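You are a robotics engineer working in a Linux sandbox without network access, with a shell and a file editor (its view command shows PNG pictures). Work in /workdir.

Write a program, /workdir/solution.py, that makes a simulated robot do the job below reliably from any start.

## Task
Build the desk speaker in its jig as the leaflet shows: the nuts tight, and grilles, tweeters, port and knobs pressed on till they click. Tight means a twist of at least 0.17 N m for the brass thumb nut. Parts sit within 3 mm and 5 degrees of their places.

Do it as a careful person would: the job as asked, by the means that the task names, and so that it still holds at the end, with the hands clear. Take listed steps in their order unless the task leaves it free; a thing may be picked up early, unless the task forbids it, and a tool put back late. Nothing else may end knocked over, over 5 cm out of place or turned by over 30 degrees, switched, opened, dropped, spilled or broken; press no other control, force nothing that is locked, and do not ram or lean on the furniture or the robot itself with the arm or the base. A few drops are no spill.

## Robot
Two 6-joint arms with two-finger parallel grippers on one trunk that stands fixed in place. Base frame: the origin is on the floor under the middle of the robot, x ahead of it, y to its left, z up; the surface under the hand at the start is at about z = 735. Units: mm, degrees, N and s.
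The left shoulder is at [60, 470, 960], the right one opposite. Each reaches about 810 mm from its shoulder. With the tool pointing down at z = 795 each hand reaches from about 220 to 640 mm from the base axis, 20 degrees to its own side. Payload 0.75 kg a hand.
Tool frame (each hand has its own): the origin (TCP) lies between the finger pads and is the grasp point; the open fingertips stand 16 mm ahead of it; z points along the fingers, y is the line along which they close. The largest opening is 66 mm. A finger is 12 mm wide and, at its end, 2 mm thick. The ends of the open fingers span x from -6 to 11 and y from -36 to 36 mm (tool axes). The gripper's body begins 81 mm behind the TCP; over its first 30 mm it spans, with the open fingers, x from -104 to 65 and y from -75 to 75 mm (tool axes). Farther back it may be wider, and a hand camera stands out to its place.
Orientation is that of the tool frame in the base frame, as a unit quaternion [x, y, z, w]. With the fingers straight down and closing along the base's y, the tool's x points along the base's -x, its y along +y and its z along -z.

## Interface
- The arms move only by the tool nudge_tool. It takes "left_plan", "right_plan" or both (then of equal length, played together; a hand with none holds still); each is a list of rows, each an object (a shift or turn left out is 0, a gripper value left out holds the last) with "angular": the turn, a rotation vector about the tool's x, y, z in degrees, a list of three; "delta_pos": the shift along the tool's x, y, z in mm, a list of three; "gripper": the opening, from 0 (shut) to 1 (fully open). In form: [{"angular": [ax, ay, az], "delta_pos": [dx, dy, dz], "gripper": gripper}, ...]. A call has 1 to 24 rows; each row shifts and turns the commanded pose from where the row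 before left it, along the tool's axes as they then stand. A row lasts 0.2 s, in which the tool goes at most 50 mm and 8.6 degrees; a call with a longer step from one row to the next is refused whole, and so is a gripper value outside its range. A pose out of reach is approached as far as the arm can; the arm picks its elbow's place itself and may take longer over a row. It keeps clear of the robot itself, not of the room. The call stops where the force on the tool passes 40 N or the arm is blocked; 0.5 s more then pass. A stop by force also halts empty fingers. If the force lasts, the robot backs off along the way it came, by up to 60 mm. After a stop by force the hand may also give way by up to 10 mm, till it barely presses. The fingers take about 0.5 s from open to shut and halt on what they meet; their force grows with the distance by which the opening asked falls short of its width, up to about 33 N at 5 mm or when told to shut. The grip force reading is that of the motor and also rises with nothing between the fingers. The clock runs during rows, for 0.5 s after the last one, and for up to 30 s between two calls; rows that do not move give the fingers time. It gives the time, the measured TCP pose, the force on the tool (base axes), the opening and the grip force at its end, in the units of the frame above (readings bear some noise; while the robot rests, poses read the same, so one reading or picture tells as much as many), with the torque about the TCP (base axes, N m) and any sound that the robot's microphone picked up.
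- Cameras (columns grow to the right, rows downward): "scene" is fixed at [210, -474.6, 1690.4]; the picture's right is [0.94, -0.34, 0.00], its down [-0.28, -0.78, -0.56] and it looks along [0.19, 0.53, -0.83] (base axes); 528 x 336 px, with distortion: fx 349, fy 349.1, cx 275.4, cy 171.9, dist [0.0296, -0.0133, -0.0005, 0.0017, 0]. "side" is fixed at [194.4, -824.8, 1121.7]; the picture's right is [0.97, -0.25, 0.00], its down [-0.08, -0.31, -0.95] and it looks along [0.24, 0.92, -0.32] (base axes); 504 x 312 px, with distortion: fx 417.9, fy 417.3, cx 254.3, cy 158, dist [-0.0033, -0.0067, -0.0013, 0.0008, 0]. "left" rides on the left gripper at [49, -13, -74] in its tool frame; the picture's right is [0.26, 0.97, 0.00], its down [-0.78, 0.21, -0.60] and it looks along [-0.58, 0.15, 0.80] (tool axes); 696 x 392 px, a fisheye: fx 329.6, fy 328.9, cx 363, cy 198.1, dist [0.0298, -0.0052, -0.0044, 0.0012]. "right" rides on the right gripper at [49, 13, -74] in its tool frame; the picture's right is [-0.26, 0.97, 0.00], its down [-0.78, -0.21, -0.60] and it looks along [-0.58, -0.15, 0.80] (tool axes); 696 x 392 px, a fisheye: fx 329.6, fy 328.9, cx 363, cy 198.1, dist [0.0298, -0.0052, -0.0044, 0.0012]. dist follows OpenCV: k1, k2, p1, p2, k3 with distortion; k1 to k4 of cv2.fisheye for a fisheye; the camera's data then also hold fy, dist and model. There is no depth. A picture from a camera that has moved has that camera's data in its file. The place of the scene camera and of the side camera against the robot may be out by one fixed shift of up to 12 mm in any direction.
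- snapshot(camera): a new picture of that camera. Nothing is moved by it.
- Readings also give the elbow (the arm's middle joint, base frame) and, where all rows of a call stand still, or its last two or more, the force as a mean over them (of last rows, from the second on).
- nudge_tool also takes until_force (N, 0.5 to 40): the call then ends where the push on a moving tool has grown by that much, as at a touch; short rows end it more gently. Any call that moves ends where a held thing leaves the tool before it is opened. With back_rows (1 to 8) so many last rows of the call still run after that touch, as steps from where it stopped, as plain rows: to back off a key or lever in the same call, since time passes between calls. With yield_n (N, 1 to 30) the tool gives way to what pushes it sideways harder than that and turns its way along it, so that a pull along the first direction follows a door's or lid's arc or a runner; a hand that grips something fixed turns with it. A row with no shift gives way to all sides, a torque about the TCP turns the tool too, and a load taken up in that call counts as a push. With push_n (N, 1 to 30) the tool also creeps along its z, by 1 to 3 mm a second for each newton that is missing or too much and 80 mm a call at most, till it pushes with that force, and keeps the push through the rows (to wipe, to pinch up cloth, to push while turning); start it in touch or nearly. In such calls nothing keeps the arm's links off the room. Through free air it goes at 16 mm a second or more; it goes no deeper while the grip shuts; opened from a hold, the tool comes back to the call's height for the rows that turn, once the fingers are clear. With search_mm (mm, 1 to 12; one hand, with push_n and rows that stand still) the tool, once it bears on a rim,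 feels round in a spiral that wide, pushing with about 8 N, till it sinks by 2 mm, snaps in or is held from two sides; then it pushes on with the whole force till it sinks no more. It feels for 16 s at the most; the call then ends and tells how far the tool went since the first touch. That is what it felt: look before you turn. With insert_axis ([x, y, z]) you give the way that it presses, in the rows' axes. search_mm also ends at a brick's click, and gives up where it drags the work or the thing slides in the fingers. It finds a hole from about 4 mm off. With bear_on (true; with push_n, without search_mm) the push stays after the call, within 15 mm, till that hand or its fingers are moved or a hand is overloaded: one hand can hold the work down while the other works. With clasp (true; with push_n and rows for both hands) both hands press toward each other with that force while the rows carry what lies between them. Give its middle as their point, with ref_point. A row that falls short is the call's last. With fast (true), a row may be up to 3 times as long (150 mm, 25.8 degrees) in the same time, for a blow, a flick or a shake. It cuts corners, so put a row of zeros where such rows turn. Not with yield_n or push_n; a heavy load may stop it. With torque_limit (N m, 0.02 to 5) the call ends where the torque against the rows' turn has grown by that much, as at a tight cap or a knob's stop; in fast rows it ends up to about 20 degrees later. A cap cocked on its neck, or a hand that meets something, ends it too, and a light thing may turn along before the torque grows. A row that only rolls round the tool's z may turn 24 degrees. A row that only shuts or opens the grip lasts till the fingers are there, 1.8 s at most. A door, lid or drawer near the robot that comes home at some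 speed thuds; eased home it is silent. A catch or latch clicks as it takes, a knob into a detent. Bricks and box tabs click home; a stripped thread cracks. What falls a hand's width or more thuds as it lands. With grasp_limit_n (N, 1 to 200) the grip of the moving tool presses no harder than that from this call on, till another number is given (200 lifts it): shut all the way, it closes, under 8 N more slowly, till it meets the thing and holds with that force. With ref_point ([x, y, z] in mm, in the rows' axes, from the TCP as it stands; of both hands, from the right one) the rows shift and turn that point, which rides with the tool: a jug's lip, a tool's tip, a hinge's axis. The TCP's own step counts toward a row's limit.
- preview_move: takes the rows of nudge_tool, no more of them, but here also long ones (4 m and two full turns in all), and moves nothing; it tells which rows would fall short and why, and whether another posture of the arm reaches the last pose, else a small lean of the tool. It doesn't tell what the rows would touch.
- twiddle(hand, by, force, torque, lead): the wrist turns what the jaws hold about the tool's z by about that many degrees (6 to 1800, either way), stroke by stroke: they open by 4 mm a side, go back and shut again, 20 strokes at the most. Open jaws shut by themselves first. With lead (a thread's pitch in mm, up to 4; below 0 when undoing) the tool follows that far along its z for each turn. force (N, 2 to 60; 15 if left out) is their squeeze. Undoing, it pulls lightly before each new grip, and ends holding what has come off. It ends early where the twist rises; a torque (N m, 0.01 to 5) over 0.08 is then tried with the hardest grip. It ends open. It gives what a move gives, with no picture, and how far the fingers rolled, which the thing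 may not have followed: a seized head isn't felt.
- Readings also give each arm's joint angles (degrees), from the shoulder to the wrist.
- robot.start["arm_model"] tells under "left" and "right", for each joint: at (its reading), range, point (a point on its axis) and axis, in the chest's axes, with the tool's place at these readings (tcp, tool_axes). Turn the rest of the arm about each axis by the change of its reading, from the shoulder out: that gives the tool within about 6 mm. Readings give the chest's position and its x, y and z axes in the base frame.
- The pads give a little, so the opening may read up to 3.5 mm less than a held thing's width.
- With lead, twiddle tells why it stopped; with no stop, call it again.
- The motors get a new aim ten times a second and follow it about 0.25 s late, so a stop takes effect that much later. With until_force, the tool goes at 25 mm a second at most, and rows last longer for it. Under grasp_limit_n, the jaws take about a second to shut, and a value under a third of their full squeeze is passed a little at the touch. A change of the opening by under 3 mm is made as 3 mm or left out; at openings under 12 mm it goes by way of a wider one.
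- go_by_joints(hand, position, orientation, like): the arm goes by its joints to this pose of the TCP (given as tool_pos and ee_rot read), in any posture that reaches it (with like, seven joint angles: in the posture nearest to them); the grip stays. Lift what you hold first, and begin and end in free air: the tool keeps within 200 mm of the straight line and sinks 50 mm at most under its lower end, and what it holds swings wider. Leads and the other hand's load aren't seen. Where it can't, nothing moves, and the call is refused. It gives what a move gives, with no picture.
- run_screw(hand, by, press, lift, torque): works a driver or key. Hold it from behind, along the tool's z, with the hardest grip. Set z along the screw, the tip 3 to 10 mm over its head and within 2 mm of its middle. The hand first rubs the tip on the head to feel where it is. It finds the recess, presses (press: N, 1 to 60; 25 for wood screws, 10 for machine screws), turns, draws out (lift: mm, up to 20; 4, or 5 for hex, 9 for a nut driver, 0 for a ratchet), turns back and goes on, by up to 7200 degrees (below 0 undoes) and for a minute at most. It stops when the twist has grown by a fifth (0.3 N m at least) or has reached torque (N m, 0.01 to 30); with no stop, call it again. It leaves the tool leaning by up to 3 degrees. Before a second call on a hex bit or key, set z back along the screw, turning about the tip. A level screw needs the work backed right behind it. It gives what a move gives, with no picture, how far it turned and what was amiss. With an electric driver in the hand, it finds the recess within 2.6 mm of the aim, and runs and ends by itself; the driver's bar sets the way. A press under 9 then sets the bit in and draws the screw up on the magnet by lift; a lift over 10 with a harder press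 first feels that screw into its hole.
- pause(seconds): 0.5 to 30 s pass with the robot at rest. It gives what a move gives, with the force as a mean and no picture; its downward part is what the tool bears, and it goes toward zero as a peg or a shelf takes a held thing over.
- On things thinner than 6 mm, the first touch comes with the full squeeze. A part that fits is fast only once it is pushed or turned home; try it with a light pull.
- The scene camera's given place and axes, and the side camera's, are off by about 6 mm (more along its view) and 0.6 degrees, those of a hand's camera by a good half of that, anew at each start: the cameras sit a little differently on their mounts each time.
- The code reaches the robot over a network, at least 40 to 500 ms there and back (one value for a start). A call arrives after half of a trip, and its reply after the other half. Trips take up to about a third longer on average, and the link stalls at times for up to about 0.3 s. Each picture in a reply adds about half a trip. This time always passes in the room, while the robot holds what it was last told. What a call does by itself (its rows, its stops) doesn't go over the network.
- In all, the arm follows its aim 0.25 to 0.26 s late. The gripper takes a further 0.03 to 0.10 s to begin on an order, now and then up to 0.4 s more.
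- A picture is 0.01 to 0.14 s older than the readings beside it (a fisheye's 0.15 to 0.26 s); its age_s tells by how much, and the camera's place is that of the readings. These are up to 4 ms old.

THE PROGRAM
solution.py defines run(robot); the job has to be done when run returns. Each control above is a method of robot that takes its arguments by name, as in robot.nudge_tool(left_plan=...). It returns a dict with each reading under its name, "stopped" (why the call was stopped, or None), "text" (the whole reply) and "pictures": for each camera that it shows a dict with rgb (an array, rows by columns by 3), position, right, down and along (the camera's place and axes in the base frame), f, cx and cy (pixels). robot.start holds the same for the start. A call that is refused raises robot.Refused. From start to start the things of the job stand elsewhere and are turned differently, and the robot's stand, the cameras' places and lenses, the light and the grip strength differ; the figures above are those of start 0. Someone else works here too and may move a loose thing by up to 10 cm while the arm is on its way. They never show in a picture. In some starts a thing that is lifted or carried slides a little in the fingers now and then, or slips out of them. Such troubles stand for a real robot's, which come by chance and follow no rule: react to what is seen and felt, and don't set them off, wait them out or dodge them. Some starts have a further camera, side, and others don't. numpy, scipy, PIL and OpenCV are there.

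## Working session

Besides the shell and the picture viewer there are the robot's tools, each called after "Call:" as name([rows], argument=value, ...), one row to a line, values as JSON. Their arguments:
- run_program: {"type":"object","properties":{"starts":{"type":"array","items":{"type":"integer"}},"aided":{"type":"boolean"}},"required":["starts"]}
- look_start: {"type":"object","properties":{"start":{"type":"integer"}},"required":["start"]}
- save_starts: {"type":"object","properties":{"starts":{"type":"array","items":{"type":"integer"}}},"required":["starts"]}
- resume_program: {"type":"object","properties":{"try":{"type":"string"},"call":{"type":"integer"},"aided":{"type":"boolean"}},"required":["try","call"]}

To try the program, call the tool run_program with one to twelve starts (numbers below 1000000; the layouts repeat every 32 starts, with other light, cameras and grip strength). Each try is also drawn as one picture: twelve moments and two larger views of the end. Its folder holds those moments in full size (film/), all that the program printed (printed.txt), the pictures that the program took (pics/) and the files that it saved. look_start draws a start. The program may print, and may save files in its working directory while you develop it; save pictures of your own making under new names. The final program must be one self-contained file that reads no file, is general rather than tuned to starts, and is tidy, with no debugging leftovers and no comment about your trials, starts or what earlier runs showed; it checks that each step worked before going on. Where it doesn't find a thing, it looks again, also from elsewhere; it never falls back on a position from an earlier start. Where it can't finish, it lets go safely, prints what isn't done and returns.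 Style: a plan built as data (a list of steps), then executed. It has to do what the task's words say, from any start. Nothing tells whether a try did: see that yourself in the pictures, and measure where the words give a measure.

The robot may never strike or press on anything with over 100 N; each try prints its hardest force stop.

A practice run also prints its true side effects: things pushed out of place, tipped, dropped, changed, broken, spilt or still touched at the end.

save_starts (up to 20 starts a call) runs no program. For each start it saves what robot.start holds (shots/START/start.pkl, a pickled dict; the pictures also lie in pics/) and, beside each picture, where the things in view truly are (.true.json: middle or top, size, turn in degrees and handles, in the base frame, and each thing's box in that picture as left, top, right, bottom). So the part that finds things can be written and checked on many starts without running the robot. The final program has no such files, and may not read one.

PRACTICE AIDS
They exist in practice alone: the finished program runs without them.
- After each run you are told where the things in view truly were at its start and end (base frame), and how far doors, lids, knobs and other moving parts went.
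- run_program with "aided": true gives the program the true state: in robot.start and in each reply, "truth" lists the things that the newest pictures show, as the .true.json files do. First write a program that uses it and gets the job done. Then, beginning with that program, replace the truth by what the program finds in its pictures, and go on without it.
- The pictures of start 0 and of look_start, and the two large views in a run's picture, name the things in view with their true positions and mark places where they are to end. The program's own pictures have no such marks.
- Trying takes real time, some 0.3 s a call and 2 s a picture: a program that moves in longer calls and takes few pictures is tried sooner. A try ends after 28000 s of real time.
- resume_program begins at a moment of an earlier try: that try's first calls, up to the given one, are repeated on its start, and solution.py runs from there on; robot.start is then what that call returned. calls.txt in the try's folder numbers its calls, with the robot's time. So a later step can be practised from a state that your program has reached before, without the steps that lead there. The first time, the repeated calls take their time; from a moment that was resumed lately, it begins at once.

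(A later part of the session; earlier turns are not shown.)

```bash
cd /workdir; cat src/j_move.py src/k_hand.py
```

```text
# ---------------------------------------------------------------------------------------------
# Getting about, and looking
# ---------------------------------------------------------------------------------------------

LOOK_BACK = 58.0
# How a part may sit otherwise in the grip, as twists in tool axes: as it was taken and after a slide, by its crispness.
GRIP_LEEWAYS = {True: ([1.2, 0.5, 1.2, 0.8, 1.0, 0.8], [4.0, 0.8, 5.0, 2.0, 9.0, 2.0]),
                False: ([3.0, 0.5, 1.2, 0.4, 1.0, 0.4], [4.0, 0.6, 4.0, 0.4, 9.0, 0.4])}
SLIDES = [(0, 0, 0, 0, 0, 0), (0, 0, 4, 0, 0, 0), (4, 0, 0, 0, 0, 0), (-4, 0, 0, 0, 0, 0), (0, 0, 0, 0, 7, 0), (0, 0, 0, 0, -7, 0)]


def station(side, x, y, z, yaw=0.0, pitch=0.0):
    """A pose of the left hand, or its mirror image for the right one."""
    return pose((x, MIRROR[side] * y, z), pointing(MIRROR[side] * yaw, pitch))


def parking(side):
    return station(side, 330, 430, 1000)


def vantage(side, point, height, turn):
    """A pose from which a hand's camera looks down on a point of the table, clear of the robot's body."""
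    bearing = np.degrees(np.arctan2(*(point[:2] - SHOULDER[side][:2])[::-1])) + turn
    x, y = point[:2] - 0.4 * height * rot_z(bearing)[:2, 0]
    return pose((max(x, TRUNK_FRONT + 100), y, TABLE + height), pointing(bearing, -5))


def overlook(part, hold):
    """A pose behind the grasp from which the whole of the part shows between the open fingers, a divider's face too."""
    kind = part.kind
    along = apply(inv(hold.G), kind.shape.rigid_edges[:, :3])[:, 0]
    back = np.clip(max(along.mean() + 10, along.max() - 22), 0, 55)
    aside = -40 * MIRROR[hold.side] * (kind is DIVIDER)
    return part.T @ hold.G @ pose((back, aside, hold.grip.point[2] - kind.height - LOOK_BACK))


class Scout:
    """Moves the hands over the bench and keeps track of where things are."""

    def __init__(self, robot):
        self.arms = Arms(robot)
        self.calibration = self.arms.calibration
        self.bench = Bench(self.calibration)
        self.hold = None

    def travel(self, side, goal, part=None, opening=None, rest=3):
        """Takes a hand, with the part that it may hold, over everything on the way to a pose."""
        arms, relief = self.arms, self.bench.relief(part)
        other = SIDES[1 - SIDES.index(side)]
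        if distance(arms.tool(other), parking(other)) > 40 and distance(goal, parking(side)) > 1:
            self.travel(other, parking(other), rest=0)
        points = hand_points(side, arms.width(side) if opening is None else max(opening, arms.width(side)))
        if part:
            points = np.vstack([points, apply(inv(self.hold.G), part.kind.shape.rigid_edges[:, :3])])
        start = arms.tool(side)
        samples = [arms.path(side, start, goal)(s) for s in np.linspace(0, 1, 30)]
        wanting = [relief.depths(apply(T, points))[-1] + 14 for T in samples]
        level = max([T[2, 3] + more for T, more in zip(samples, wanting) if more > 0], default=0)
        if level > start[2, 3] + 2:
            arms.rise(side, level - start[2, 3], 20)
        arms.anchor(side)
        start, above = arms.tool(side), lifted(goal, max(0, level - goal[2, 3]))
        path, last = arms.path(side, start, above), level < goal[2, 3] + 2
        allowed = [relief.overreach(apply(T, points)) for T in (start, above)]

        def clear_of_stands(s):
            excess = relief.overreach(apply(path(s), points)) - np.interp(s, (0, 1), allowed)
            return shifted(path(s), np.array([-max(excess, 0), 0, 0]))

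        if not (arms.follow(side, clear_of_stands, TRAVEL, opening, rest * last)
                and (last or arms.go(side, goal, 20, rest=rest))):
            raise Trouble(f"the {side} arm was stopped on its way")

    def survey(self):
        """Finds the cameras' mounts, the cabinet and the kit's parts."""
        arms, bench, pictures = self.arms, self.bench, {side: [] for side in SIDES}
        for side in SIDES:
            arms.anchor(side)
        for left, right, wanted in ((290, 290, True), (480, 100, True), (290, 290, False), (100, 480, True)):
            arms.go_both({"left": station("left", 350, left, 1035, 0, -14),
                          "right": station("right", 350, right, 1035, 0, -14)}, rest=3)
            for side in SIDES * wanted:
                pictures[side].append(arms.snapshot(side))
        for side in SIDES:
            self.calibration.mount[side] = find_mount([arms.robot.start["pictures"][side], *pictures[side]], arms.given[side])
        views = [arms.look(side, picture) for side in SIDES for picture in pictures[side]]
        if not bench.find_cabinet(views):
            raise Trouble("the cabinet is not in sight")
        for side in SIDES:
            x, y = bench.cabinet[:2, 3] * (1, MIRROR[side])
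            self.travel(side, station(side, x + 30, y + 215, 985, -80))
            views.append(arms.look(side))
        bench.calibrate(views)
        bench.find_parts(views)
        trace("calibration", self.calibration.x)
        trace("lacking", [kind.name for kind in bench.lacking()])

    def look_for(self, kind, near=None):
        """Looks for a part of a kind about a place, and then all over the bench."""
        grid = [self.bench.cabinet[:3, 3] + (x, y, 0) for x in (-150, 50) for y in range(-440, 441, 220)]
        if near is not None:
            grid = [near, near] + sorted(grid, key=lambda point: np.linalg.norm(point - near))
        for count, point in enumerate(grid):
            side = min(SIDES, key=lambda side: np.linalg.norm(point - SHOULDER[side]))
            self.arms.rise(side, max(0, TABLE + 130 - self.arms.tool(side)[2, 3]), 20)
            self.travel(side, vantage(side, point, 170, 35 * MIRROR[side] * (count % 2)), opening=FULL_OPENING)
            view = self.arms.look(side)
            found = self.bench.find_stray(view, kind, point)
            trace("look for", kind.name, point, found, self.bench.parts[-1].T[:3, 3])
            trace_fit("stray", view, self.bench.others()[-1:] * found)
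            if found:
                return
        raise Trouble(f"no {kind.name} is to be seen")

    def sight(self, view, part, radius, leeway):
        """Finds a standing part near where it was. Tells whether the picture shows it there."""
        kind, others, T = part.kind, self.bench.things(part) + self.bench.fixtures, part.T
        leeway = [leeway, leeway, 2.5, 0.5, 0.5, 0.01 if kind.round else leeway]
        fit = view.search(kind.shape, T, leeway, apply(T, kind.middle), radius, others)
        score = quality(view, kind, fit, others) if fit.count else 0.0
        trace("sight", kind.name, fit.share, fit.count, score, twist_between(T, fit.T, T[:3, 3]))
        trace_fit("sight", view, [(kind.shape, fit.T)], others)
        if score < 0.25:
            return False
        ray = apply(fit.T, kind.level * UP) - view.eye
        higher = (fit.T - T)[2, 3]
        part.T = shifted(fit.T, ray / ray[2] * (0.6 * kind.crisp * np.clip(higher, -4, 4) - higher))
        return True

    def see_held(self, view, part):
        """Finds how the part sits in the fingers."""
        hold, kind = self.hold, part.kind
        shape = Shape(pad_solids(self.arms.width(hold.side))) if kind is PAD else kind.shape
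        T, pads = view.tool @ inv(hold.G), apply(view.tool, PINCH)
        axes = np.kron(np.eye(2), view.tool[:3, :3])
        tight, loose = (axes @ np.diag(np.square(leeway)) @ axes.T for leeway in GRIP_LEEWAYS[kind.crisp])
        best = max(Fit(T, share=0.3), view.fit(shape, T, tight, pads, (), (8, 5, 3, 2)), key=lambda fit: fit.share)
        slid = max((view.fit(shape, twisted(T, axes @ twist, pads), loose, pads, (), (12, 8, 5, 3, 2), T) for twist in SLIDES),
                   key=lambda fit: fit.share)
        trace("held", kind.name, best.share, best.count, axes.T @ twist_between(T, best.T, pads),
              slid.share, axes.T @ twist_between(T, slid.T, pads))
        best = slid if slid.share > best.share + 0.12 else best
        trace_fit("held", view, [(shape, best.T)])
        hold.G, part.T = inv(best.T) @ view.tool, best.T

    def see_host(self, view, *without):
        """Finds the cabinet in a picture. Gives the fit, or None."""
        shape, T, others = self.bench.host, self.bench.cabinet, self.bench.others(*without)
        fit = view.search(shape, T, [3, 3, 2.5, 0.7, 0.7, 1.0], apply(view.tool, TIP), 20, others)
        trace("host", fit.share, fit.count, twist_between(T, fit.T, apply(view.tool, TIP)))
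        trace_fit("host", view, [(shape, fit.T)] + [
            pair for pair in others if np.linalg.norm(pair[1][:3, 3] - apply(view.tool, TIP)) < 90], others)
        return fit if fit.share > 0.35 and fit.count > 20 else None

    def see_seated(self, view, part, seat):
        """Finds a part about a pose in the cabinet's axes. Gives its twist from there, or None."""
        kind, believed = part.kind, self.bench.cabinet
        host = kind is not BAFFLE and self.see_host(view, part)
        cabinet = host.T if host else believed
        others = [(shape, cabinet @ inv(believed) @ T) for shape, T in self.bench.things(part)]
        T = cabinet @ seat
        middle = apply(T, kind.middle)
        leeway = [1, 0.5, 6, 0.4, 3, 0.4] if kind is DIVIDER else [3, 3, 4, 3, 3, 0.01 if kind.round else 3]
        fit = view.fit(kind.shape, T, leeway, middle, others, (8, 5, 3, 2))
        if fit.share < 0.6:
            wider = view.search(kind.shape, T, 2 * np.array(leeway), middle, 30, others)
            fit = wider if wider.share > fit.share + 0.1 else fit
        score = quality(view, kind, fit, others) if fit.count else 0.0
        trace("seated", kind.name, fit.share, fit.count, score, twist_between(T, fit.T, middle))
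        trace_fit("seated", view, [(kind.shape, fit.T)], others)
        if score < 0.2:
            return None
        part.T = believed @ inv(cabinet) @ fit.T
        return twist_between(T, fit.T, middle)


# ---------------------------------------------------------------------------------------------
# Taking a part, and feeling it into its seat
# ---------------------------------------------------------------------------------------------

CAUGHT = 2.4  # a part that stays this far above where it was sent has caught on something
SCRUB_FORCE, SCRUB_DRAG = 2.6, 2.0
WALL_FORCE = 0.35
# The shares of a slant's turn and shift, row by row, while a part is righted against the wall.
RIGHTING = [(1, 0.5), (1, 0), (1, -0.2), (0.85, -0.2), (0.7, -0.3), (0.55, -0.4), (0.4, -0.5), (0.2, -0.5), (0, -0.5)]
LANES = (0, 1.5, 0, -1.5, -3, -1, 1, 3, 1, -2)


class Handler(Scout):
    @property
    def held(self):
        """The pose of the held part."""
        return self.arms.tool(self.hold.side) @ inv(self.hold.G)

    @property
    def foot(self):
        """The middle of the held part's underside, in tool axes."""
        return inv(self.hold.G)[:3, 3]

    def height_over(self, T):
        return (self.held - T)[2, 3]

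    def felt(self, target):
        """The target, shifted level to under the held part."""
        return shifted(target, (self.held - target)[:3, 3] * (1, 1, 0))

    def carry(self, T, speed, rest=2):
        self.arms.go(self.hold.side, T @ self.hold.G, speed, rest=rest)

    def pick(self, part, leg):
        arms, hold, kind, side = self.arms, leg.hold, part.kind, leg.hold.side
        part.T = part.T @ leg.first_turn
        self.travel(side, overlook(part, hold), opening=FULL_OPENING)
        if not self.sight(arms.look(side), part, 30, 6.0):
            raise Lost("it is not where it was")
        depth = kind.height - hold.grip.point[2]
        arms.go(side, lifted(part.T @ hold.G, depth + 8), GENTLE, opening=hold.grip.width + PICK_SLACK, rest=3)
        if kind.round and not self.sight(arms.look(side), part, 10, 2.0):
            raise Lost("it is not where it was")
        grasp = part.T @ hold.G
        arms.go(side, grasp, 2 * CREEP, rest=2)
        miss = (inv(grasp) @ arms.tool(side))[:3, 3]
        trace("down", miss)
        if miss[2] < -4:
            arms.rise(side, depth + 15)
            raise Lost("the fingers came down on something")
        arms.play(Motion(arms, side).grip(0), grasp_limit_n=kind.squeeze)
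        trace("shut", arms.width(side), arms.reply[side + "_grip_force"], (inv(grasp) @ arms.tool(side))[:3, 3])
        if not 0.6 * hold.grip.width < arms.width(side) < hold.grip.width + 3:
            self.open_and_rise(side, max(hold.grip.width, arms.width(side)) + PICK_SLACK, depth + 15)
            raise Lost("the fingers missed it")
        self.hold, hold.planned = hold, leg.last_turn @ hold.G
        hold.G = hold.planned @ pose(miss * (1, 0, 1))
        arms.load[side], arms.gripped[side] = (kind.weight, apply(inv(hold.G), kind.middle)), arms.width(side)
        arms.rise(side, 25)

    def open_and_rise(self, side, opening, height):
        """Eases off whatever the hand bears, opens it and lifts it clear."""
        arms = self.arms
        arms.unload(side)
        here = arms.tool(side)
        motion = Motion(arms, side).to(here).rest(1).grip(opening)
        arms.play(motion.through(sum(paced(arms.path(side, here, lifted(here, height)), GENTLE), [])))

    def let_go(self, part):
        hold, part.T, self.hold = self.hold, self.held, None
        top = max(part.T[2, 3] + part.kind.height, self.bench.relief(part).top_under(part.T[:3, 3]))
        self.open_and_rise(hold.side, hold.grip.width + RELEASE_SLACK,
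                           top + 10 - apply(self.arms.tool(hold.side), TIP)[2])

    def feed(self, target, floor, free=()):
        """Lowers the held part by steps to a height over a pose, with long ones through the free heights.

        Tells whether it got there without catching."""
        while True:
            height = self.height_over(target)
            stride = min(14, height - free[0]) if free and free[0] + 4.5 < height < free[1] else 4.5
            height = max(floor, height - stride)
            self.carry(lifted(target, height), max(CREEP, stride / 2))
            trace("feed", height, twist_between(target, self.held, target[:3, 3]))
            if self.height_over(target) > height + CAUGHT:
                return False
            if height == floor:
                return True

    def scrub(self, target, radius, lanes=LANES):
        """Rubs the held part about on what it has caught on. Tells whether it sank.

        The arm is stiff only toward its shoulder, so the strokes go that way while their lane drifts aside."""
        side, caught = self.hold.side, self.height_over(target)
        self.arms.play(Motion(self.arms, side).to(lifted(target, caught) @ self.hold.G, -SCRUB_FORCE * UP, self.foot).rest(2))
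        trace("lean", twist_between(target, self.held, target[:3, 3]))
        if self.height_over(target) < caught - 2:
            return True
        out = unit((target[:3, 3] - SHOULDER[side]) * (1, 1, 0))
        aside = np.cross(UP, out)
        lane, bias = (self.held - target)[:3, 3] @ aside, 0.0
        for count, goal in enumerate(lanes):
            motion = Motion(self.arms, side)
            turn = upright(0, 0, 0, np.degrees(1.2 / radius) * np.sin(2.4 * count) if radius else 0)
            for row in range(9):
                way = (-1) ** (count + row // 3)
                swing = way * (2 * (row % 3) - 1) / 3 * (1.6 + 0.12 * count)
                T = shifted(target, swing * out + (bias + lane + (goal - lane) * (row + 1) / 9) * aside + caught * UP)
                motion.to(T @ turn @ self.hold.G, way * SCRUB_DRAG * out - SCRUB_FORCE * UP, self.foot)
            self.arms.play(motion)
            offset = (self.held - target)[:3, 3]
            trace("scrub", goal, offset @ aside, offset @ out, offset[2], twist_between(target, self.held, target[:3, 3])[3:])
            if offset[2] < caught - 2:
                return True
            lane, bias = goal, np.clip(bias + 0.6 * (goal - offset @ aside), -4, 4)
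        return False

    def work_down(self, kind, target, floor, enough, free=()):
        """Feeds the held part down, scrubbing where it catches above the height that is enough.

        Gives the pose that it then is over, or None where it doesn't go on."""
        for _ in range(6):
            if self.feed(target, floor, free) or self.height_over(target) <= enough:
                return target
            if not self.scrub(target, 0 if kind.round else kind.radius, () if kind is DIVIDER else LANES):
                break
            target = self.felt(target)
        return None

    def line_up(self, part, step):
        """Brings the held part to just over its first touch. Gives the pose that it is to be let go at, as seen."""
        seen = None
        for _ in range(4):
            view = self.arms.look(self.hold.side)
            self.see_held(view, part)
            fit = self.see_host(view)
            if fit and (seen is None or fit.count > seen.count / 2):
                seen = fit
            if seen is None:
                raise Trouble("the cabinet does not show")
            ready = lifted(seen.T @ step.release @ step.slant.pose(), step.entry + 6)
            miss = twist_between(self.held, ready, ready[:3, 3])
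            trace("line up", miss)
            if np.linalg.norm(miss[:2]) < 3 and -8 < miss[2] < 2.5 and np.linalg.norm(miss[3:]) < 2.0:
                break
            self.carry(ready, GENTLE, rest=3)
        return seen.T @ step.release

    def dip(self, part, step, target):
        """Puts the part's lowest corner in, brings that up to the walls, and rights the part about it.

        Gives the seat's pose as felt, or None where the corner doesn't go in."""
        slant, depth = step.slant, step.entry - step.slant.depth
        if slant is SQUARE:
            return target
        if self.work_down(part.kind, target @ slant.pose(), depth, depth + CAUGHT) is None:
            return None
        off_wall = unit(target[:3, :3] @ slant.shift)
        aside = np.cross(UP, off_wall)
        target = shifted(target, apply(self.held - target @ slant.pose(), slant.corner) @ aside * aside)
        trace("corner in", twist_between(target @ slant.pose(), self.held, apply(target, slant.corner) + depth * UP))
        poses = [lifted(target @ slant.pose(*shares), depth) @ self.hold.G for shares in RIGHTING]
        self.arms.play(Motion(self.arms, self.hold.side).through(poses, -WALL_FORCE * off_wall, self.foot).rest(2))
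        trace("dipped", twist_between(target, self.held, target[:3, 3] + depth * UP))
        return self.felt(target)

    def insert(self, part, step):
        """Works the held part down into its seat, with a new look for each try."""
        for _ in range(3):
            aimed = self.line_up(part, step)
            target = self.dip(part, step, aimed)
            if target is not None and self.work_down(
                    part.kind, target, -2.0, min(6.5, 0.55 * step.entry), (8, step.entry - 7)) is not None:
                return
            self.back_out(aimed, step)
        raise Trouble("it does not go in")

    def back_out(self, target, step):
        self.arms.rise(self.hold.side, step.entry + 12 - self.height_over(target), 2 * CREEP, rest=3)

    def square(self, part):
        """Levels a divider in the grip, by pressing its edge on the cabinet's end wall."""
        hold, side = self.hold, self.hold.side
        hold.G = turned(hold.G, hold.planned[:3, :3] @ hold.G[:3, :3].T, apply(hold.G, PINCH))
        wall = self.bench.cabinet @ pose((0, MIRROR[side] * END_WALL, RIM))
        self.travel(side, lifted(wall, 14) @ hold.G, part)
        self.feed(wall, -2.0, (4, 30))
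        self.arms.press(side, (9,), PINCH)
        trace("squared", twist_between(wall, self.held, wall[:3, 3]))
        self.arms.rise(side, 20)
```

```bash
cd /workdir; cat src/l_work.py src/m_run.py; cat tmp/devtail.py tmp/ct.py tmp/ov.py
```

```text
# ---------------------------------------------------------------------------------------------
# Fixing the parts
# ---------------------------------------------------------------------------------------------

GRIP_PRESSES, TIP_PRESSES = (11, 17), (14, 22, 28, 33)
RUNNING_PINCH = 2.2  # by this much the opening falls short of a nut while it runs freely
THREAD_LEAD = 0.85
BEARING_TWIST, TIGHT_TWIST = 0.1, 0.25
SLOT_DEPTH = 18.0  # a divider gets this deep only with both ends in their slots
SLOT_AIMS = (0, 1.5, -1.5, 3, -3)
MOST_TRIES = 9


class Builder(Handler):
    def set_down(self, part, step):
        self.see_held(self.arms.look(self.hold.side), part)
        target = self.bench.cabinet @ step.seat
        self.feed(target, -3.5, (4, 40))
        self.let_go(part)
        part.T = upright(*part.T[:2, 3], target[2, 3], yaw_of(part.T))

    def lay_in(self, part, step):
        self.insert(part, step)
        self.leave(part, step)

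    def slide_in(self, part, step):
        """Gets a divider into its slots, the near end first. The aim of the end that catches is varied."""
        catches = [0, 0]
        for _ in range(MOST_TRIES):
            near, far = (SLOT_AIMS[count % len(SLOT_AIMS)] for count in catches)
            aimed = self.line_up(part, step) @ turned(
                pose((0, near, 0)), rot_z(np.degrees(far / part.kind.size[0])), step.slant.corner)
            target = self.dip(part, step, aimed)
            if target is not None:
                self.feed(target, -2.0, (8, step.entry - 24))
                if self.height_over(target) < step.entry - SLOT_DEPTH:
                    trace("slide from", self.height_over(target))
                    return self.leave(part, step)
            catches[target is not None] += 1
            trace("catches", catches)
            self.back_out(aimed, step)
            self.square(part)
            self.travel(self.hold.side, step.approach(self.bench.cabinet) @ self.hold.G, part)
        raise Trouble("it does not go in")

    def leave(self, part, step):
        """Lets the part go, and looks whether it sits in its seat."""
        hold = self.hold
        self.let_go(part)
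        part.T, hold.G = self.bench.cabinet @ step.seat, hold.planned
        self.travel(hold.side, overlook(part, hold), opening=FULL_OPENING)
        twist = self.see_seated(self.arms.look(hold.side), part, step.seat)
        if twist is None:
            raise Lost("it is not in its seat")
        aside, turn, tilt = (np.linalg.norm(twist[axes]) for axes in ([0, 1], [3, 4, 5], [3, 4]))
        if aside > step.slack or abs(twist[2]) > 3.7 or turn > 5 or np.radians(tilt) * part.kind.radius > 5:
            raise Trouble("it sits askew")

    def click_in(self, part, step):
        """Pushes the part home in the grip, or else with the fingertips on its rim."""
        arms, side = self.arms, self.hold.side
        snaps = arms.snaps
        self.insert(part, step)
        R = arms.tool(side)[:3, :3]
        corner = TIP + np.array([TIP_HALF_WIDTH * np.clip(-R[2, 0] / 0.1, -1, 1), 0, 0])
        top = pose(apply(self.held, part.kind.level * UP) - R @ corner, R)
        snapped = arms.snaps > snaps or arms.press(side, GRIP_PRESSES, self.foot)
        self.let_go(part)
        if snapped:
            return
        trace("unsnapped", arms.play(Motion(arms, side).rest(2)), self.see_seated(arms.look(side), part, step.seat))
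        for _ in range(2):
            arms.go(side, lifted(top, 5), GENTLE, opening=part.kind.rim, rest=1)
            arms.go(side, lifted(top, -2.5), CREEP, rest=1)
            trace("on top", twist_between(top, arms.tool(side), apply(top, corner)), arms.width(side))
            snapped = arms.press(side, TIP_PRESSES, corner)
            arms.rise(side, 15)
            arms.anchor(side)
            if snapped:
                return
        raise Trouble("it does not click")

    def swing(self, motion, T, start, end, force=NO_FORCE):
        """Adds the rows that turn the hand clockwise about a nut at T, from one angle to another."""
        def path(s):
            return T @ upright(0, 0, 0, -start - s * (end - start)) @ self.hold.G
        speed = 22 - 0.2 * abs(self.hold.pitch)
        return motion.through(sum(paced(path, TRAVEL, speed), []), force, self.foot)

    def start_thread(self, part, step):
        """Turns the nut on its stud till it stands a light pull. Gives its seat's pose."""
        arms, side, stroke = self.arms, self.hold.side, self.hold.stroke
        for _ in range(3):
            target = self.line_up(part, step)
            self.feed(target, 0)
            self.scrub(target, 0, LANES[:1])
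            height = self.height_over(target)
            arms.play(self.swing(Motion(arms, side, True), lifted(target, height), 0, stroke, -SCRUB_FORCE * UP).rest(2))
            trace("first stroke", stroke, twist_between(target, self.held, target[:3, 3]), arms.twist(side))
            before = self.held
            self.carry(lifted(before, 7), CREEP)
            trace("pulled", self.height_over(before))
            if self.height_over(before) < 3.5:
                self.carry(before, CREEP)
                return self.felt(target)
            self.back_out(target, step)
            arms.play(self.swing(Motion(arms, side, True), lifted(target, step.entry + 14), stroke, 0).rest(3))
        raise Trouble("its thread does not catch")

    def regrip(self, T, angle):
        """Opens the fingers and turns them back round the nut."""
        side = self.hold.side
        motion = Motion(self.arms, side, True).grip(self.hold.grip.width + PICK_SLACK)
        self.arms.play(self.swing(motion, T, angle, 0).rest(2))

    def tighten(self, T, idle):
        """Turns the nut on by small steps in the hardest grip, as long as it may be bearing.

        idle: the twist that the wrist reads on a free nut. Gives the angle, and the twist beyond that."""
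        arms, side = self.arms, self.hold.side
        arms.play(Motion(arms, side).grip(0))
        angle, twist = 0.0, 0.0
        while twist < TIGHT_TWIST and angle < (self.hold.stroke if twist > BEARING_TWIST else min(50, self.hold.stroke)):
            angle += 4 if twist > BEARING_TWIST else 10
            arms.play(Motion(arms, side).to(T @ upright(0, 0, 0, -angle) @ self.hold.G).rest(1))
            twist = arms.twist(side) - idle
            trace("tighten", angle, twist, twist_between(T, self.held, T[:3, 3]), arms.width(side))
        return angle, twist

    def screw_on(self, part, step):
        """Runs the nut down stroke by stroke in a light grip. Near the end each stroke begins by tightening."""
        arms, hold, side, stroke = self.arms, self.hold, self.hold.side, self.hold.stroke
        seat, angle, idle = self.start_thread(part, step), stroke, []
        height, hold.G = self.height_over(seat), hold.planned
        arms.unload(side)
        for count in range(5000 // stroke):
            self.regrip(lifted(seat, height), angle)
            if count % (450 // stroke) == 0:
                seen = self.see_seated(arms.look(side), part, lifted(step.seat, height))
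                height = np.clip(height + (0 if seen is None else 0.7 * seen[2]), 0, step.entry)
            T, angle, twist = lifted(seat, height), 0, 0
            if len(idle) > 2 and (height < 2 or count * stroke > 2600):
                angle, twist = self.tighten(T, np.median(idle))
            if twist >= TIGHT_TWIST:
                return self.let_go(part)
            if angle < stroke:
                motion = Motion(arms, side, True).grip(hold.grip.width - RUNNING_PINCH)
                arms.play(self.swing(motion, T, angle, stroke).rest(2))
                angle, idle = stroke, idle + [arms.twist(side)]
                trace("stroke", height, arms.twist(side), twist_between(seat, self.held, seat[:3, 3]), arms.width(side))
            height = max(0, height - THREAD_LEAD * stroke / 360)
        self.let_go(part)
        raise Trouble("it does not get tight")

    def choose(self, step):
        """The loose part that suits a step best, and its first carry."""
        if not self.bench.loose(step.kind):
            self.look_for(step.kind)
        seat = self.bench.cabinet @ step.seat
        part, leg = min(((part, Planner(self.bench, part).first_leg(step)) for part in self.bench.loose(step.kind)),
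                        key=lambda pair: pair[1].cost + distance(pair[0].T, seat) / 300)
        if leg.hold is None:
            raise Trouble(f"the {step.kind.name} is out of reach")
        trace("LEG", step.kind.name, leg.cost, leg.step.finish, leg.hold.side, leg.hold.pitch, leg.hold.stroke, part.T[:3, 3],
              yaw_and_tilt(part.T @ leg.first_turn @ leg.hold.G)[0], (self.bench.cabinet @ leg.step.seat)[:3, 3],
              yaw_and_tilt(self.bench.cabinet @ leg.step.release @ leg.last_turn @ leg.hold.G)[0])
        return part, leg

    def put_back(self, part, T):
        """Takes the held part back to where it was picked up."""
        self.travel(self.hold.side, lifted(T, 25) @ self.hold.G, part)
        self.see_held(self.arms.look(self.hold.side), part)
        self.work_down(part.kind, T, -3.5, 6)
        self.let_go(part)
        part.T = T

    def attempt(self, part, leg):
        """One carry. A part that doesn't go in is put back."""
        self.pick(part, leg)
        source = part.T @ inv(leg.last_turn)
        try:
            self.travel(leg.hold.side, leg.step.approach(self.bench.cabinet) @ leg.hold.G, part)
            getattr(self, leg.step.finish)(part, leg.step)
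        except Lost:
            raise
        except Trouble:
            if self.hold:
                self.put_back(part, source)
            raise

    def fit(self, step):
        """Does one step of the plan, trying again where something goes wrong."""
        for _ in range(MOST_TRIES):
            part, leg = self.choose(step)
            try:
                self.attempt(part, leg)
                if leg.step is step:
                    return self.bench.mark_fitted(part, step.seat)
            except Lost as trouble:
                trace("LOST", step.kind.name, trouble)
                near, self.hold = (self.held if self.hold else part.T)[:3, 3], None
                self.bench.parts.remove(part)
                self.look_for(step.kind, near)
            except Trouble as trouble:
                trace("TROUBLE", step.kind.name, trouble)
        raise Trouble(f"the {step.kind.name} could not be fitted")

    def withdraw(self):
        for side in SIDES:
            self.travel(side, parking(side), rest=0)


# ---------------------------------------------------------------------------------------------
# The plan, in the leaflet's order
# ---------------------------------------------------------------------------------------------

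# The fingers have room beside the battery only while they lean away from the near wall.
LEANING = Slant((18.5, 0, 0), (0, 15, 0), (-0.7, 0, 0))
DROPPED = Slant((0, 0, 0), (0, 0, 0), (0, 0, 12))
BATTERY_CORNER = Slant((18.5, 33, 0), (-4, 0, 0), (-2, -3, 0), 5)
DIVIDER_CORNER = Slant((-60.4, 0, 0), (0, -8, 0), (2.5, 0, 0), 11)

PLAN = [
    Step(BATTERY, (-26, 0, FLOOR), 7.5, "lay_in", release=LEANING, slant=BATTERY_CORNER, hover=(0, 0, 28)),
    Step(AMPLIFIER, (31, 0, FLOOR), 9.0, "lay_in", hover=(-3, 0, 28)),
    Step(DIVIDER, (0, -42, FLOOR), 61.0, "slide_in", slant=DIVIDER_CORNER, stop=(0, 42, FLOOR)),
    Step(DIVIDER, (0, 42, FLOOR), 61.0, "slide_in", slant=DIVIDER_CORNER),
    Step(PAD, (0, -84.5, FLOOR), 49.0, "lay_in", release=DROPPED, slack=2.3, stop=(0, 84.5, FLOOR)),
    Step(PAD, (0, 84.5, FLOOR), 49.0, "lay_in", release=DROPPED, slack=2.3),
    Step(BAFFLE, (0, 0, RIM), 20.0, "lay_in", hover=(42, 0, 9), slack=8),
    *[Step(NUT, (x, y, FACE), 8.3, "screw_on", hover=(0, 0, 22)) for x, y in STUDS],
    *[Step(DRIVER, (-18, y, FACE - 21), 21.0, "lay_in") for y in (78, -78)],
    *[Step(GRILLE, (-18, y, FACE), 9.0, "click_in") for y in (78, -78)],
    Step(PORT, (-26, 0, FACE - 35.4), 35.4, "click_in"),
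    *[Step(TWEETER, (38, y, FACE - 10.5), 10.5, "click_in") for y in (78, -78)],
    *[Step(KNOB, (39, y, FACE + 1), 10.0, "click_in") for y in (16, -16)],
]


def run(robot):
    builder = Builder(robot)
    builder.survey()
    for step in PLAN:
        try:
            builder.fit(step)
        except Trouble as trouble:
            print(trouble)
    builder.withdraw()


# ---- development only ----
import pickle as _pickle, traceback as _traceback, time as _time
np.set_printoptions(suppress=True, precision=2, linewidth=250)
_LOG, _STATE = [], {"calls": 0, "time": 0.0, "file": None}


def _short(x):
    if isinstance(x, (float, np.floating)): return "%.2f" % x
    if isinstance(x, np.ndarray): return "[" + " ".join("%.1f" % v if abs(v) >= 10 else "%.2f" % v for v in x.ravel()) + "]"
    if isinstance(x, tuple): return "(" + " ".join(map(_short, x)) + ")"
    return str(x)


def trace(*a):
    if _STATE["file"] is None: _STATE["file"] = open("trace.txt", "w")
    print("%d %.0fs" % (_STATE["calls"], _STATE["time"]), *map(_short, a), file=_STATE["file"], flush=True)


def trace_fit(tag, view, things, others=()):
    im = (255 * (np.clip(view.image, 0, 255) / 255.) ** .8 * np.where(view.free, 1, .8)[..., None]).astype(np.uint8)[..., ::-1]
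    z = cv2.warpAffine(im, np.array([[2, 0, 0], [0, 2, 0]], float), (1392, 784), flags=cv2.INTER_CUBIC)
    for sh, T in things:
        rows, st = sh.seen(view, T, [o for o in others if o[1] is not T], most=5000)
        if not len(rows): continue
        px, n = view.normals(apply(T, rows[:, :3]), rows[:, 3:6] @ T[:3, :3].T); off, m = view.edge_offsets(px, n, st, 2)
        for p, o, k in zip(px, off, m):
            cv2.circle(z, tuple(np.rint(p * 32).astype(int)), 18, (0, 255, 0) if abs(o) < 1 and k > .02 else (255, 0, 255), -1, cv2.LINE_AA, 4)
    cv2.imwrite("o%04d_%s.jpg" % (_STATE["calls"], tag), z, [cv2.IMWRITE_JPEG_QUALITY, 85])
    _LOG.append(dict(fit=tag, call=_STATE["calls"], side=view.side, q=view.q, cam=view.T, tool=view.tool, poses=[T for _, T in things]))


class _Proxy:
    def __init__(self, robot):
        self._robot, self.start, self.Refused = robot, robot.start, robot.Refused
        _LOG.append(dict(start=self._slim(robot.start)))

    @staticmethod
    def _slim(r):
        r = dict(r)
        if r.get("pictures"): r["pictures"] = {c: {k: v for k, v in p.items() if k != "rgb"} for c, p in r["pictures"].items()}
        return r

    def __getattr__(self, name):
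        def call(**kw):
            _STATE["calls"] += 1
            if _STATE["time"] > _STATE.get("limit", 4000): raise RuntimeError("time limit")
            try: r = getattr(self._robot, name)(**kw)
            except self.Refused as e:
                trace("REFUSED", name, str(e)[:200]); _LOG.append(dict(name=name, kw=kw, refused=str(e))); raise
            _STATE["time"] = r.get("time", _STATE["time"])
            _LOG.append(dict(name=name, kw=kw, reply=self._slim(r)))
            odd = [l for l in r["text"].split("\n") if l and not (l.startswith(("left_", "right_", "chest", "time", "stops so far")) or "joints allow" in l)]
            if name != "snapshot" and (odd or r.get("stopped")): trace("SAID", name, r.get("stopped"), " | ".join(odd)[:420])
            return r
        return call


def _variant_deep():
    DIVIDER.grips = [Grip((-30, 0, 30), 6, pitches=OUTWARD_PITCHES)]


def _variant_pivot():
    own = Builder.slide_in

    def slide_in(self, part, step):
        hold, side = self.hold, self.hold.side
        wall = self.bench.cabinet @ pose((0, MIRROR[side] * END_WALL, RIM)) @ turned(pose(), rot_y(10), np.array([60.4, 0, 0]))
        self.travel(side, lifted(wall, 14) @ hold.G, part)
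        self.see_held(self.arms.look(side), part)
        for h in np.arange(4, -13, -2.0):
            self.carry(lifted(wall, h), CREEP)
            trace("pivot test", h, self.height_over(wall) - h)
        self.arms.rise(side, 25, rest=3)
        self.see_held(self.arms.look(side), part)
        self.square(part)
        self.travel(side, step.approach(self.bench.cabinet) @ hold.G, part)
        own(self, part, step)
        _variant_deep()
    Builder.slide_in = slide_in


def _variant_short():
    global MOST_TRIES
    MOST_TRIES = 5
    _STATE["limit"] = 850


_run = run


def run(robot):
    global PLAN
    key = tuple(round(v) for v in robot.start["left_tool_pos"])
    near = [k for k in _STEPS if np.abs(np.subtract(k, key)).max() < 3]
    if near:
        PLAN = [PLAN[i] for i in _STEPS[near[0]][0]]
        for name in _STEPS[near[0]][1]: globals()['_variant_' + name]()
    began = _time.time()
    try: _run(_Proxy(robot))
    except Exception: print(_traceback.format_exc()[-900:])
    finally:
        print("robot %.0f s, real %.0f s, %d calls" % (_STATE["time"], _time.time() - began, _STATE["calls"]))
        _pickle.dump(_LOG, open("log.pkl", "wb"))
"""ct.py run_start [from [to]] : compact trace"""
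import sys,re
r=sys.argv[1]; a=int(sys.argv[2]) if len(sys.argv)>2 else 0; b=int(sys.argv[3]) if len(sys.argv)>3 else 10**9
out=[];cur=''
def nums(s): return [float(x) for x in re.findall(r'-?\d+\.?\d*',s)]
def f(v): return ' '.join(('%.1f'%x).replace('-0.0','0').replace('0.0','0') if abs(x)<.05 else ('%.1f'%x if abs(x)<100 else '%.0f'%x) for x in v)
for l in open(f'/workdir/runs/{r}/trace.txt'):
    m=re.match(r'(\d+) (\d+)s (.*)',l)
    if not m: continue
    c,t,s=int(m[1]),m[2],m[3]
    if not a<=c<=b: continue
    w=s.split()[0]; n=nums(s)
    if w in('places','kind','calibrate','calibration','mount','cabinet','host','down','lean') or 'go_by_j' in s and w=='SAID': continue
    if w=='feed': cur+=' f%.0f/%.0f'%(n[0],n[3]); continue
    if w=='scrub': cur+=' s%.0f'%n[3]; continue
    if w=='held':
        big=max(map(abs,n[2:8]))>2 or (n[8]>n[0]+.12)
        if big: cur+=' held(%.2f %s)'%((n[8],f(n[9:])) if n[8]>n[0]+.12 else (n[0],f(n[2:8])))
        continue
    if w=='line': cur+=' L'; continue
    if w=='shut': cur+=' shut%.1f'%n[0]; continue
    if w=='sight': cur+=' sight(q%.2f %s)'%(n[2],f(n[3:6]+n[8:])); continue
    if w=='dipped': cur+=' dip(%s)'%f(n[:3]); continue
    if w=='press': cur+=' p%.0f/%.1f'%(n[0],n[3]); continue
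    if w=='stroke': cur+=' st(%.1f %.2f)'%(n[0],n[1]); continue
    if w=='tighten': cur+=' t%.0f/%.2f'%(n[0],n[1]); continue
    if w=='seated': cur+=' seat(q%.2f %s)'%(n[2],f(n[3:])); continue
    if w=='CHECK': continue
    s=re.sub(r'(-?\d+\.\d)\d',r'\1',s)
    if w=='LEG': out.append(cur); cur='%d %ss %s'%(c,t,s[4:150])
    else: cur+=' |%d %s|'%(c,s[:150])
out.append(cur); print('\n'.join(x for x in out if x))
import sys,cv2,numpy as np
# ov.py run cols name... (overlay jpgs; optional crop via env C=x0,y0,x1,y1 ; scale S)
import os
run=sys.argv[1]; cols=int(sys.argv[2]); ims=[]
S=float(os.environ.get('S',0.6)); C=os.environ.get('C')
import glob
for n in sys.argv[3:]:
    r=run
    if '/' in n: r,n=n.split('/'); r=run.split('_')[0]+'_start'+r
    num,_,tag=n.partition('_')
    f=sorted(glob.glob(f'/workdir/runs/{r}/o{int(num):04d}_{tag}*.jpg'))[-1]
    im=cv2.imread(f)
    if C: x0,y0,x1,y1=map(int,C.split(',')); im=im[y0:y1,x0:x1]
    im=cv2.resize(im,None,fx=S,fy=S,interpolation=cv2.INTER_AREA)
    cv2.putText(im,r[-2:].strip('t')+' '+os.path.basename(f)[1:-4],(4,16),0,.5,(0,255,255),1,cv2.LINE_AA); ims.append(im)
while len(ims)%cols: ims.append(ims[0]*0)
cv2.imwrite('/workdir/tmp/a.png',np.vstack([np.hstack(ims[i:i+cols]) for i in range(0,len(ims),cols)]))
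```

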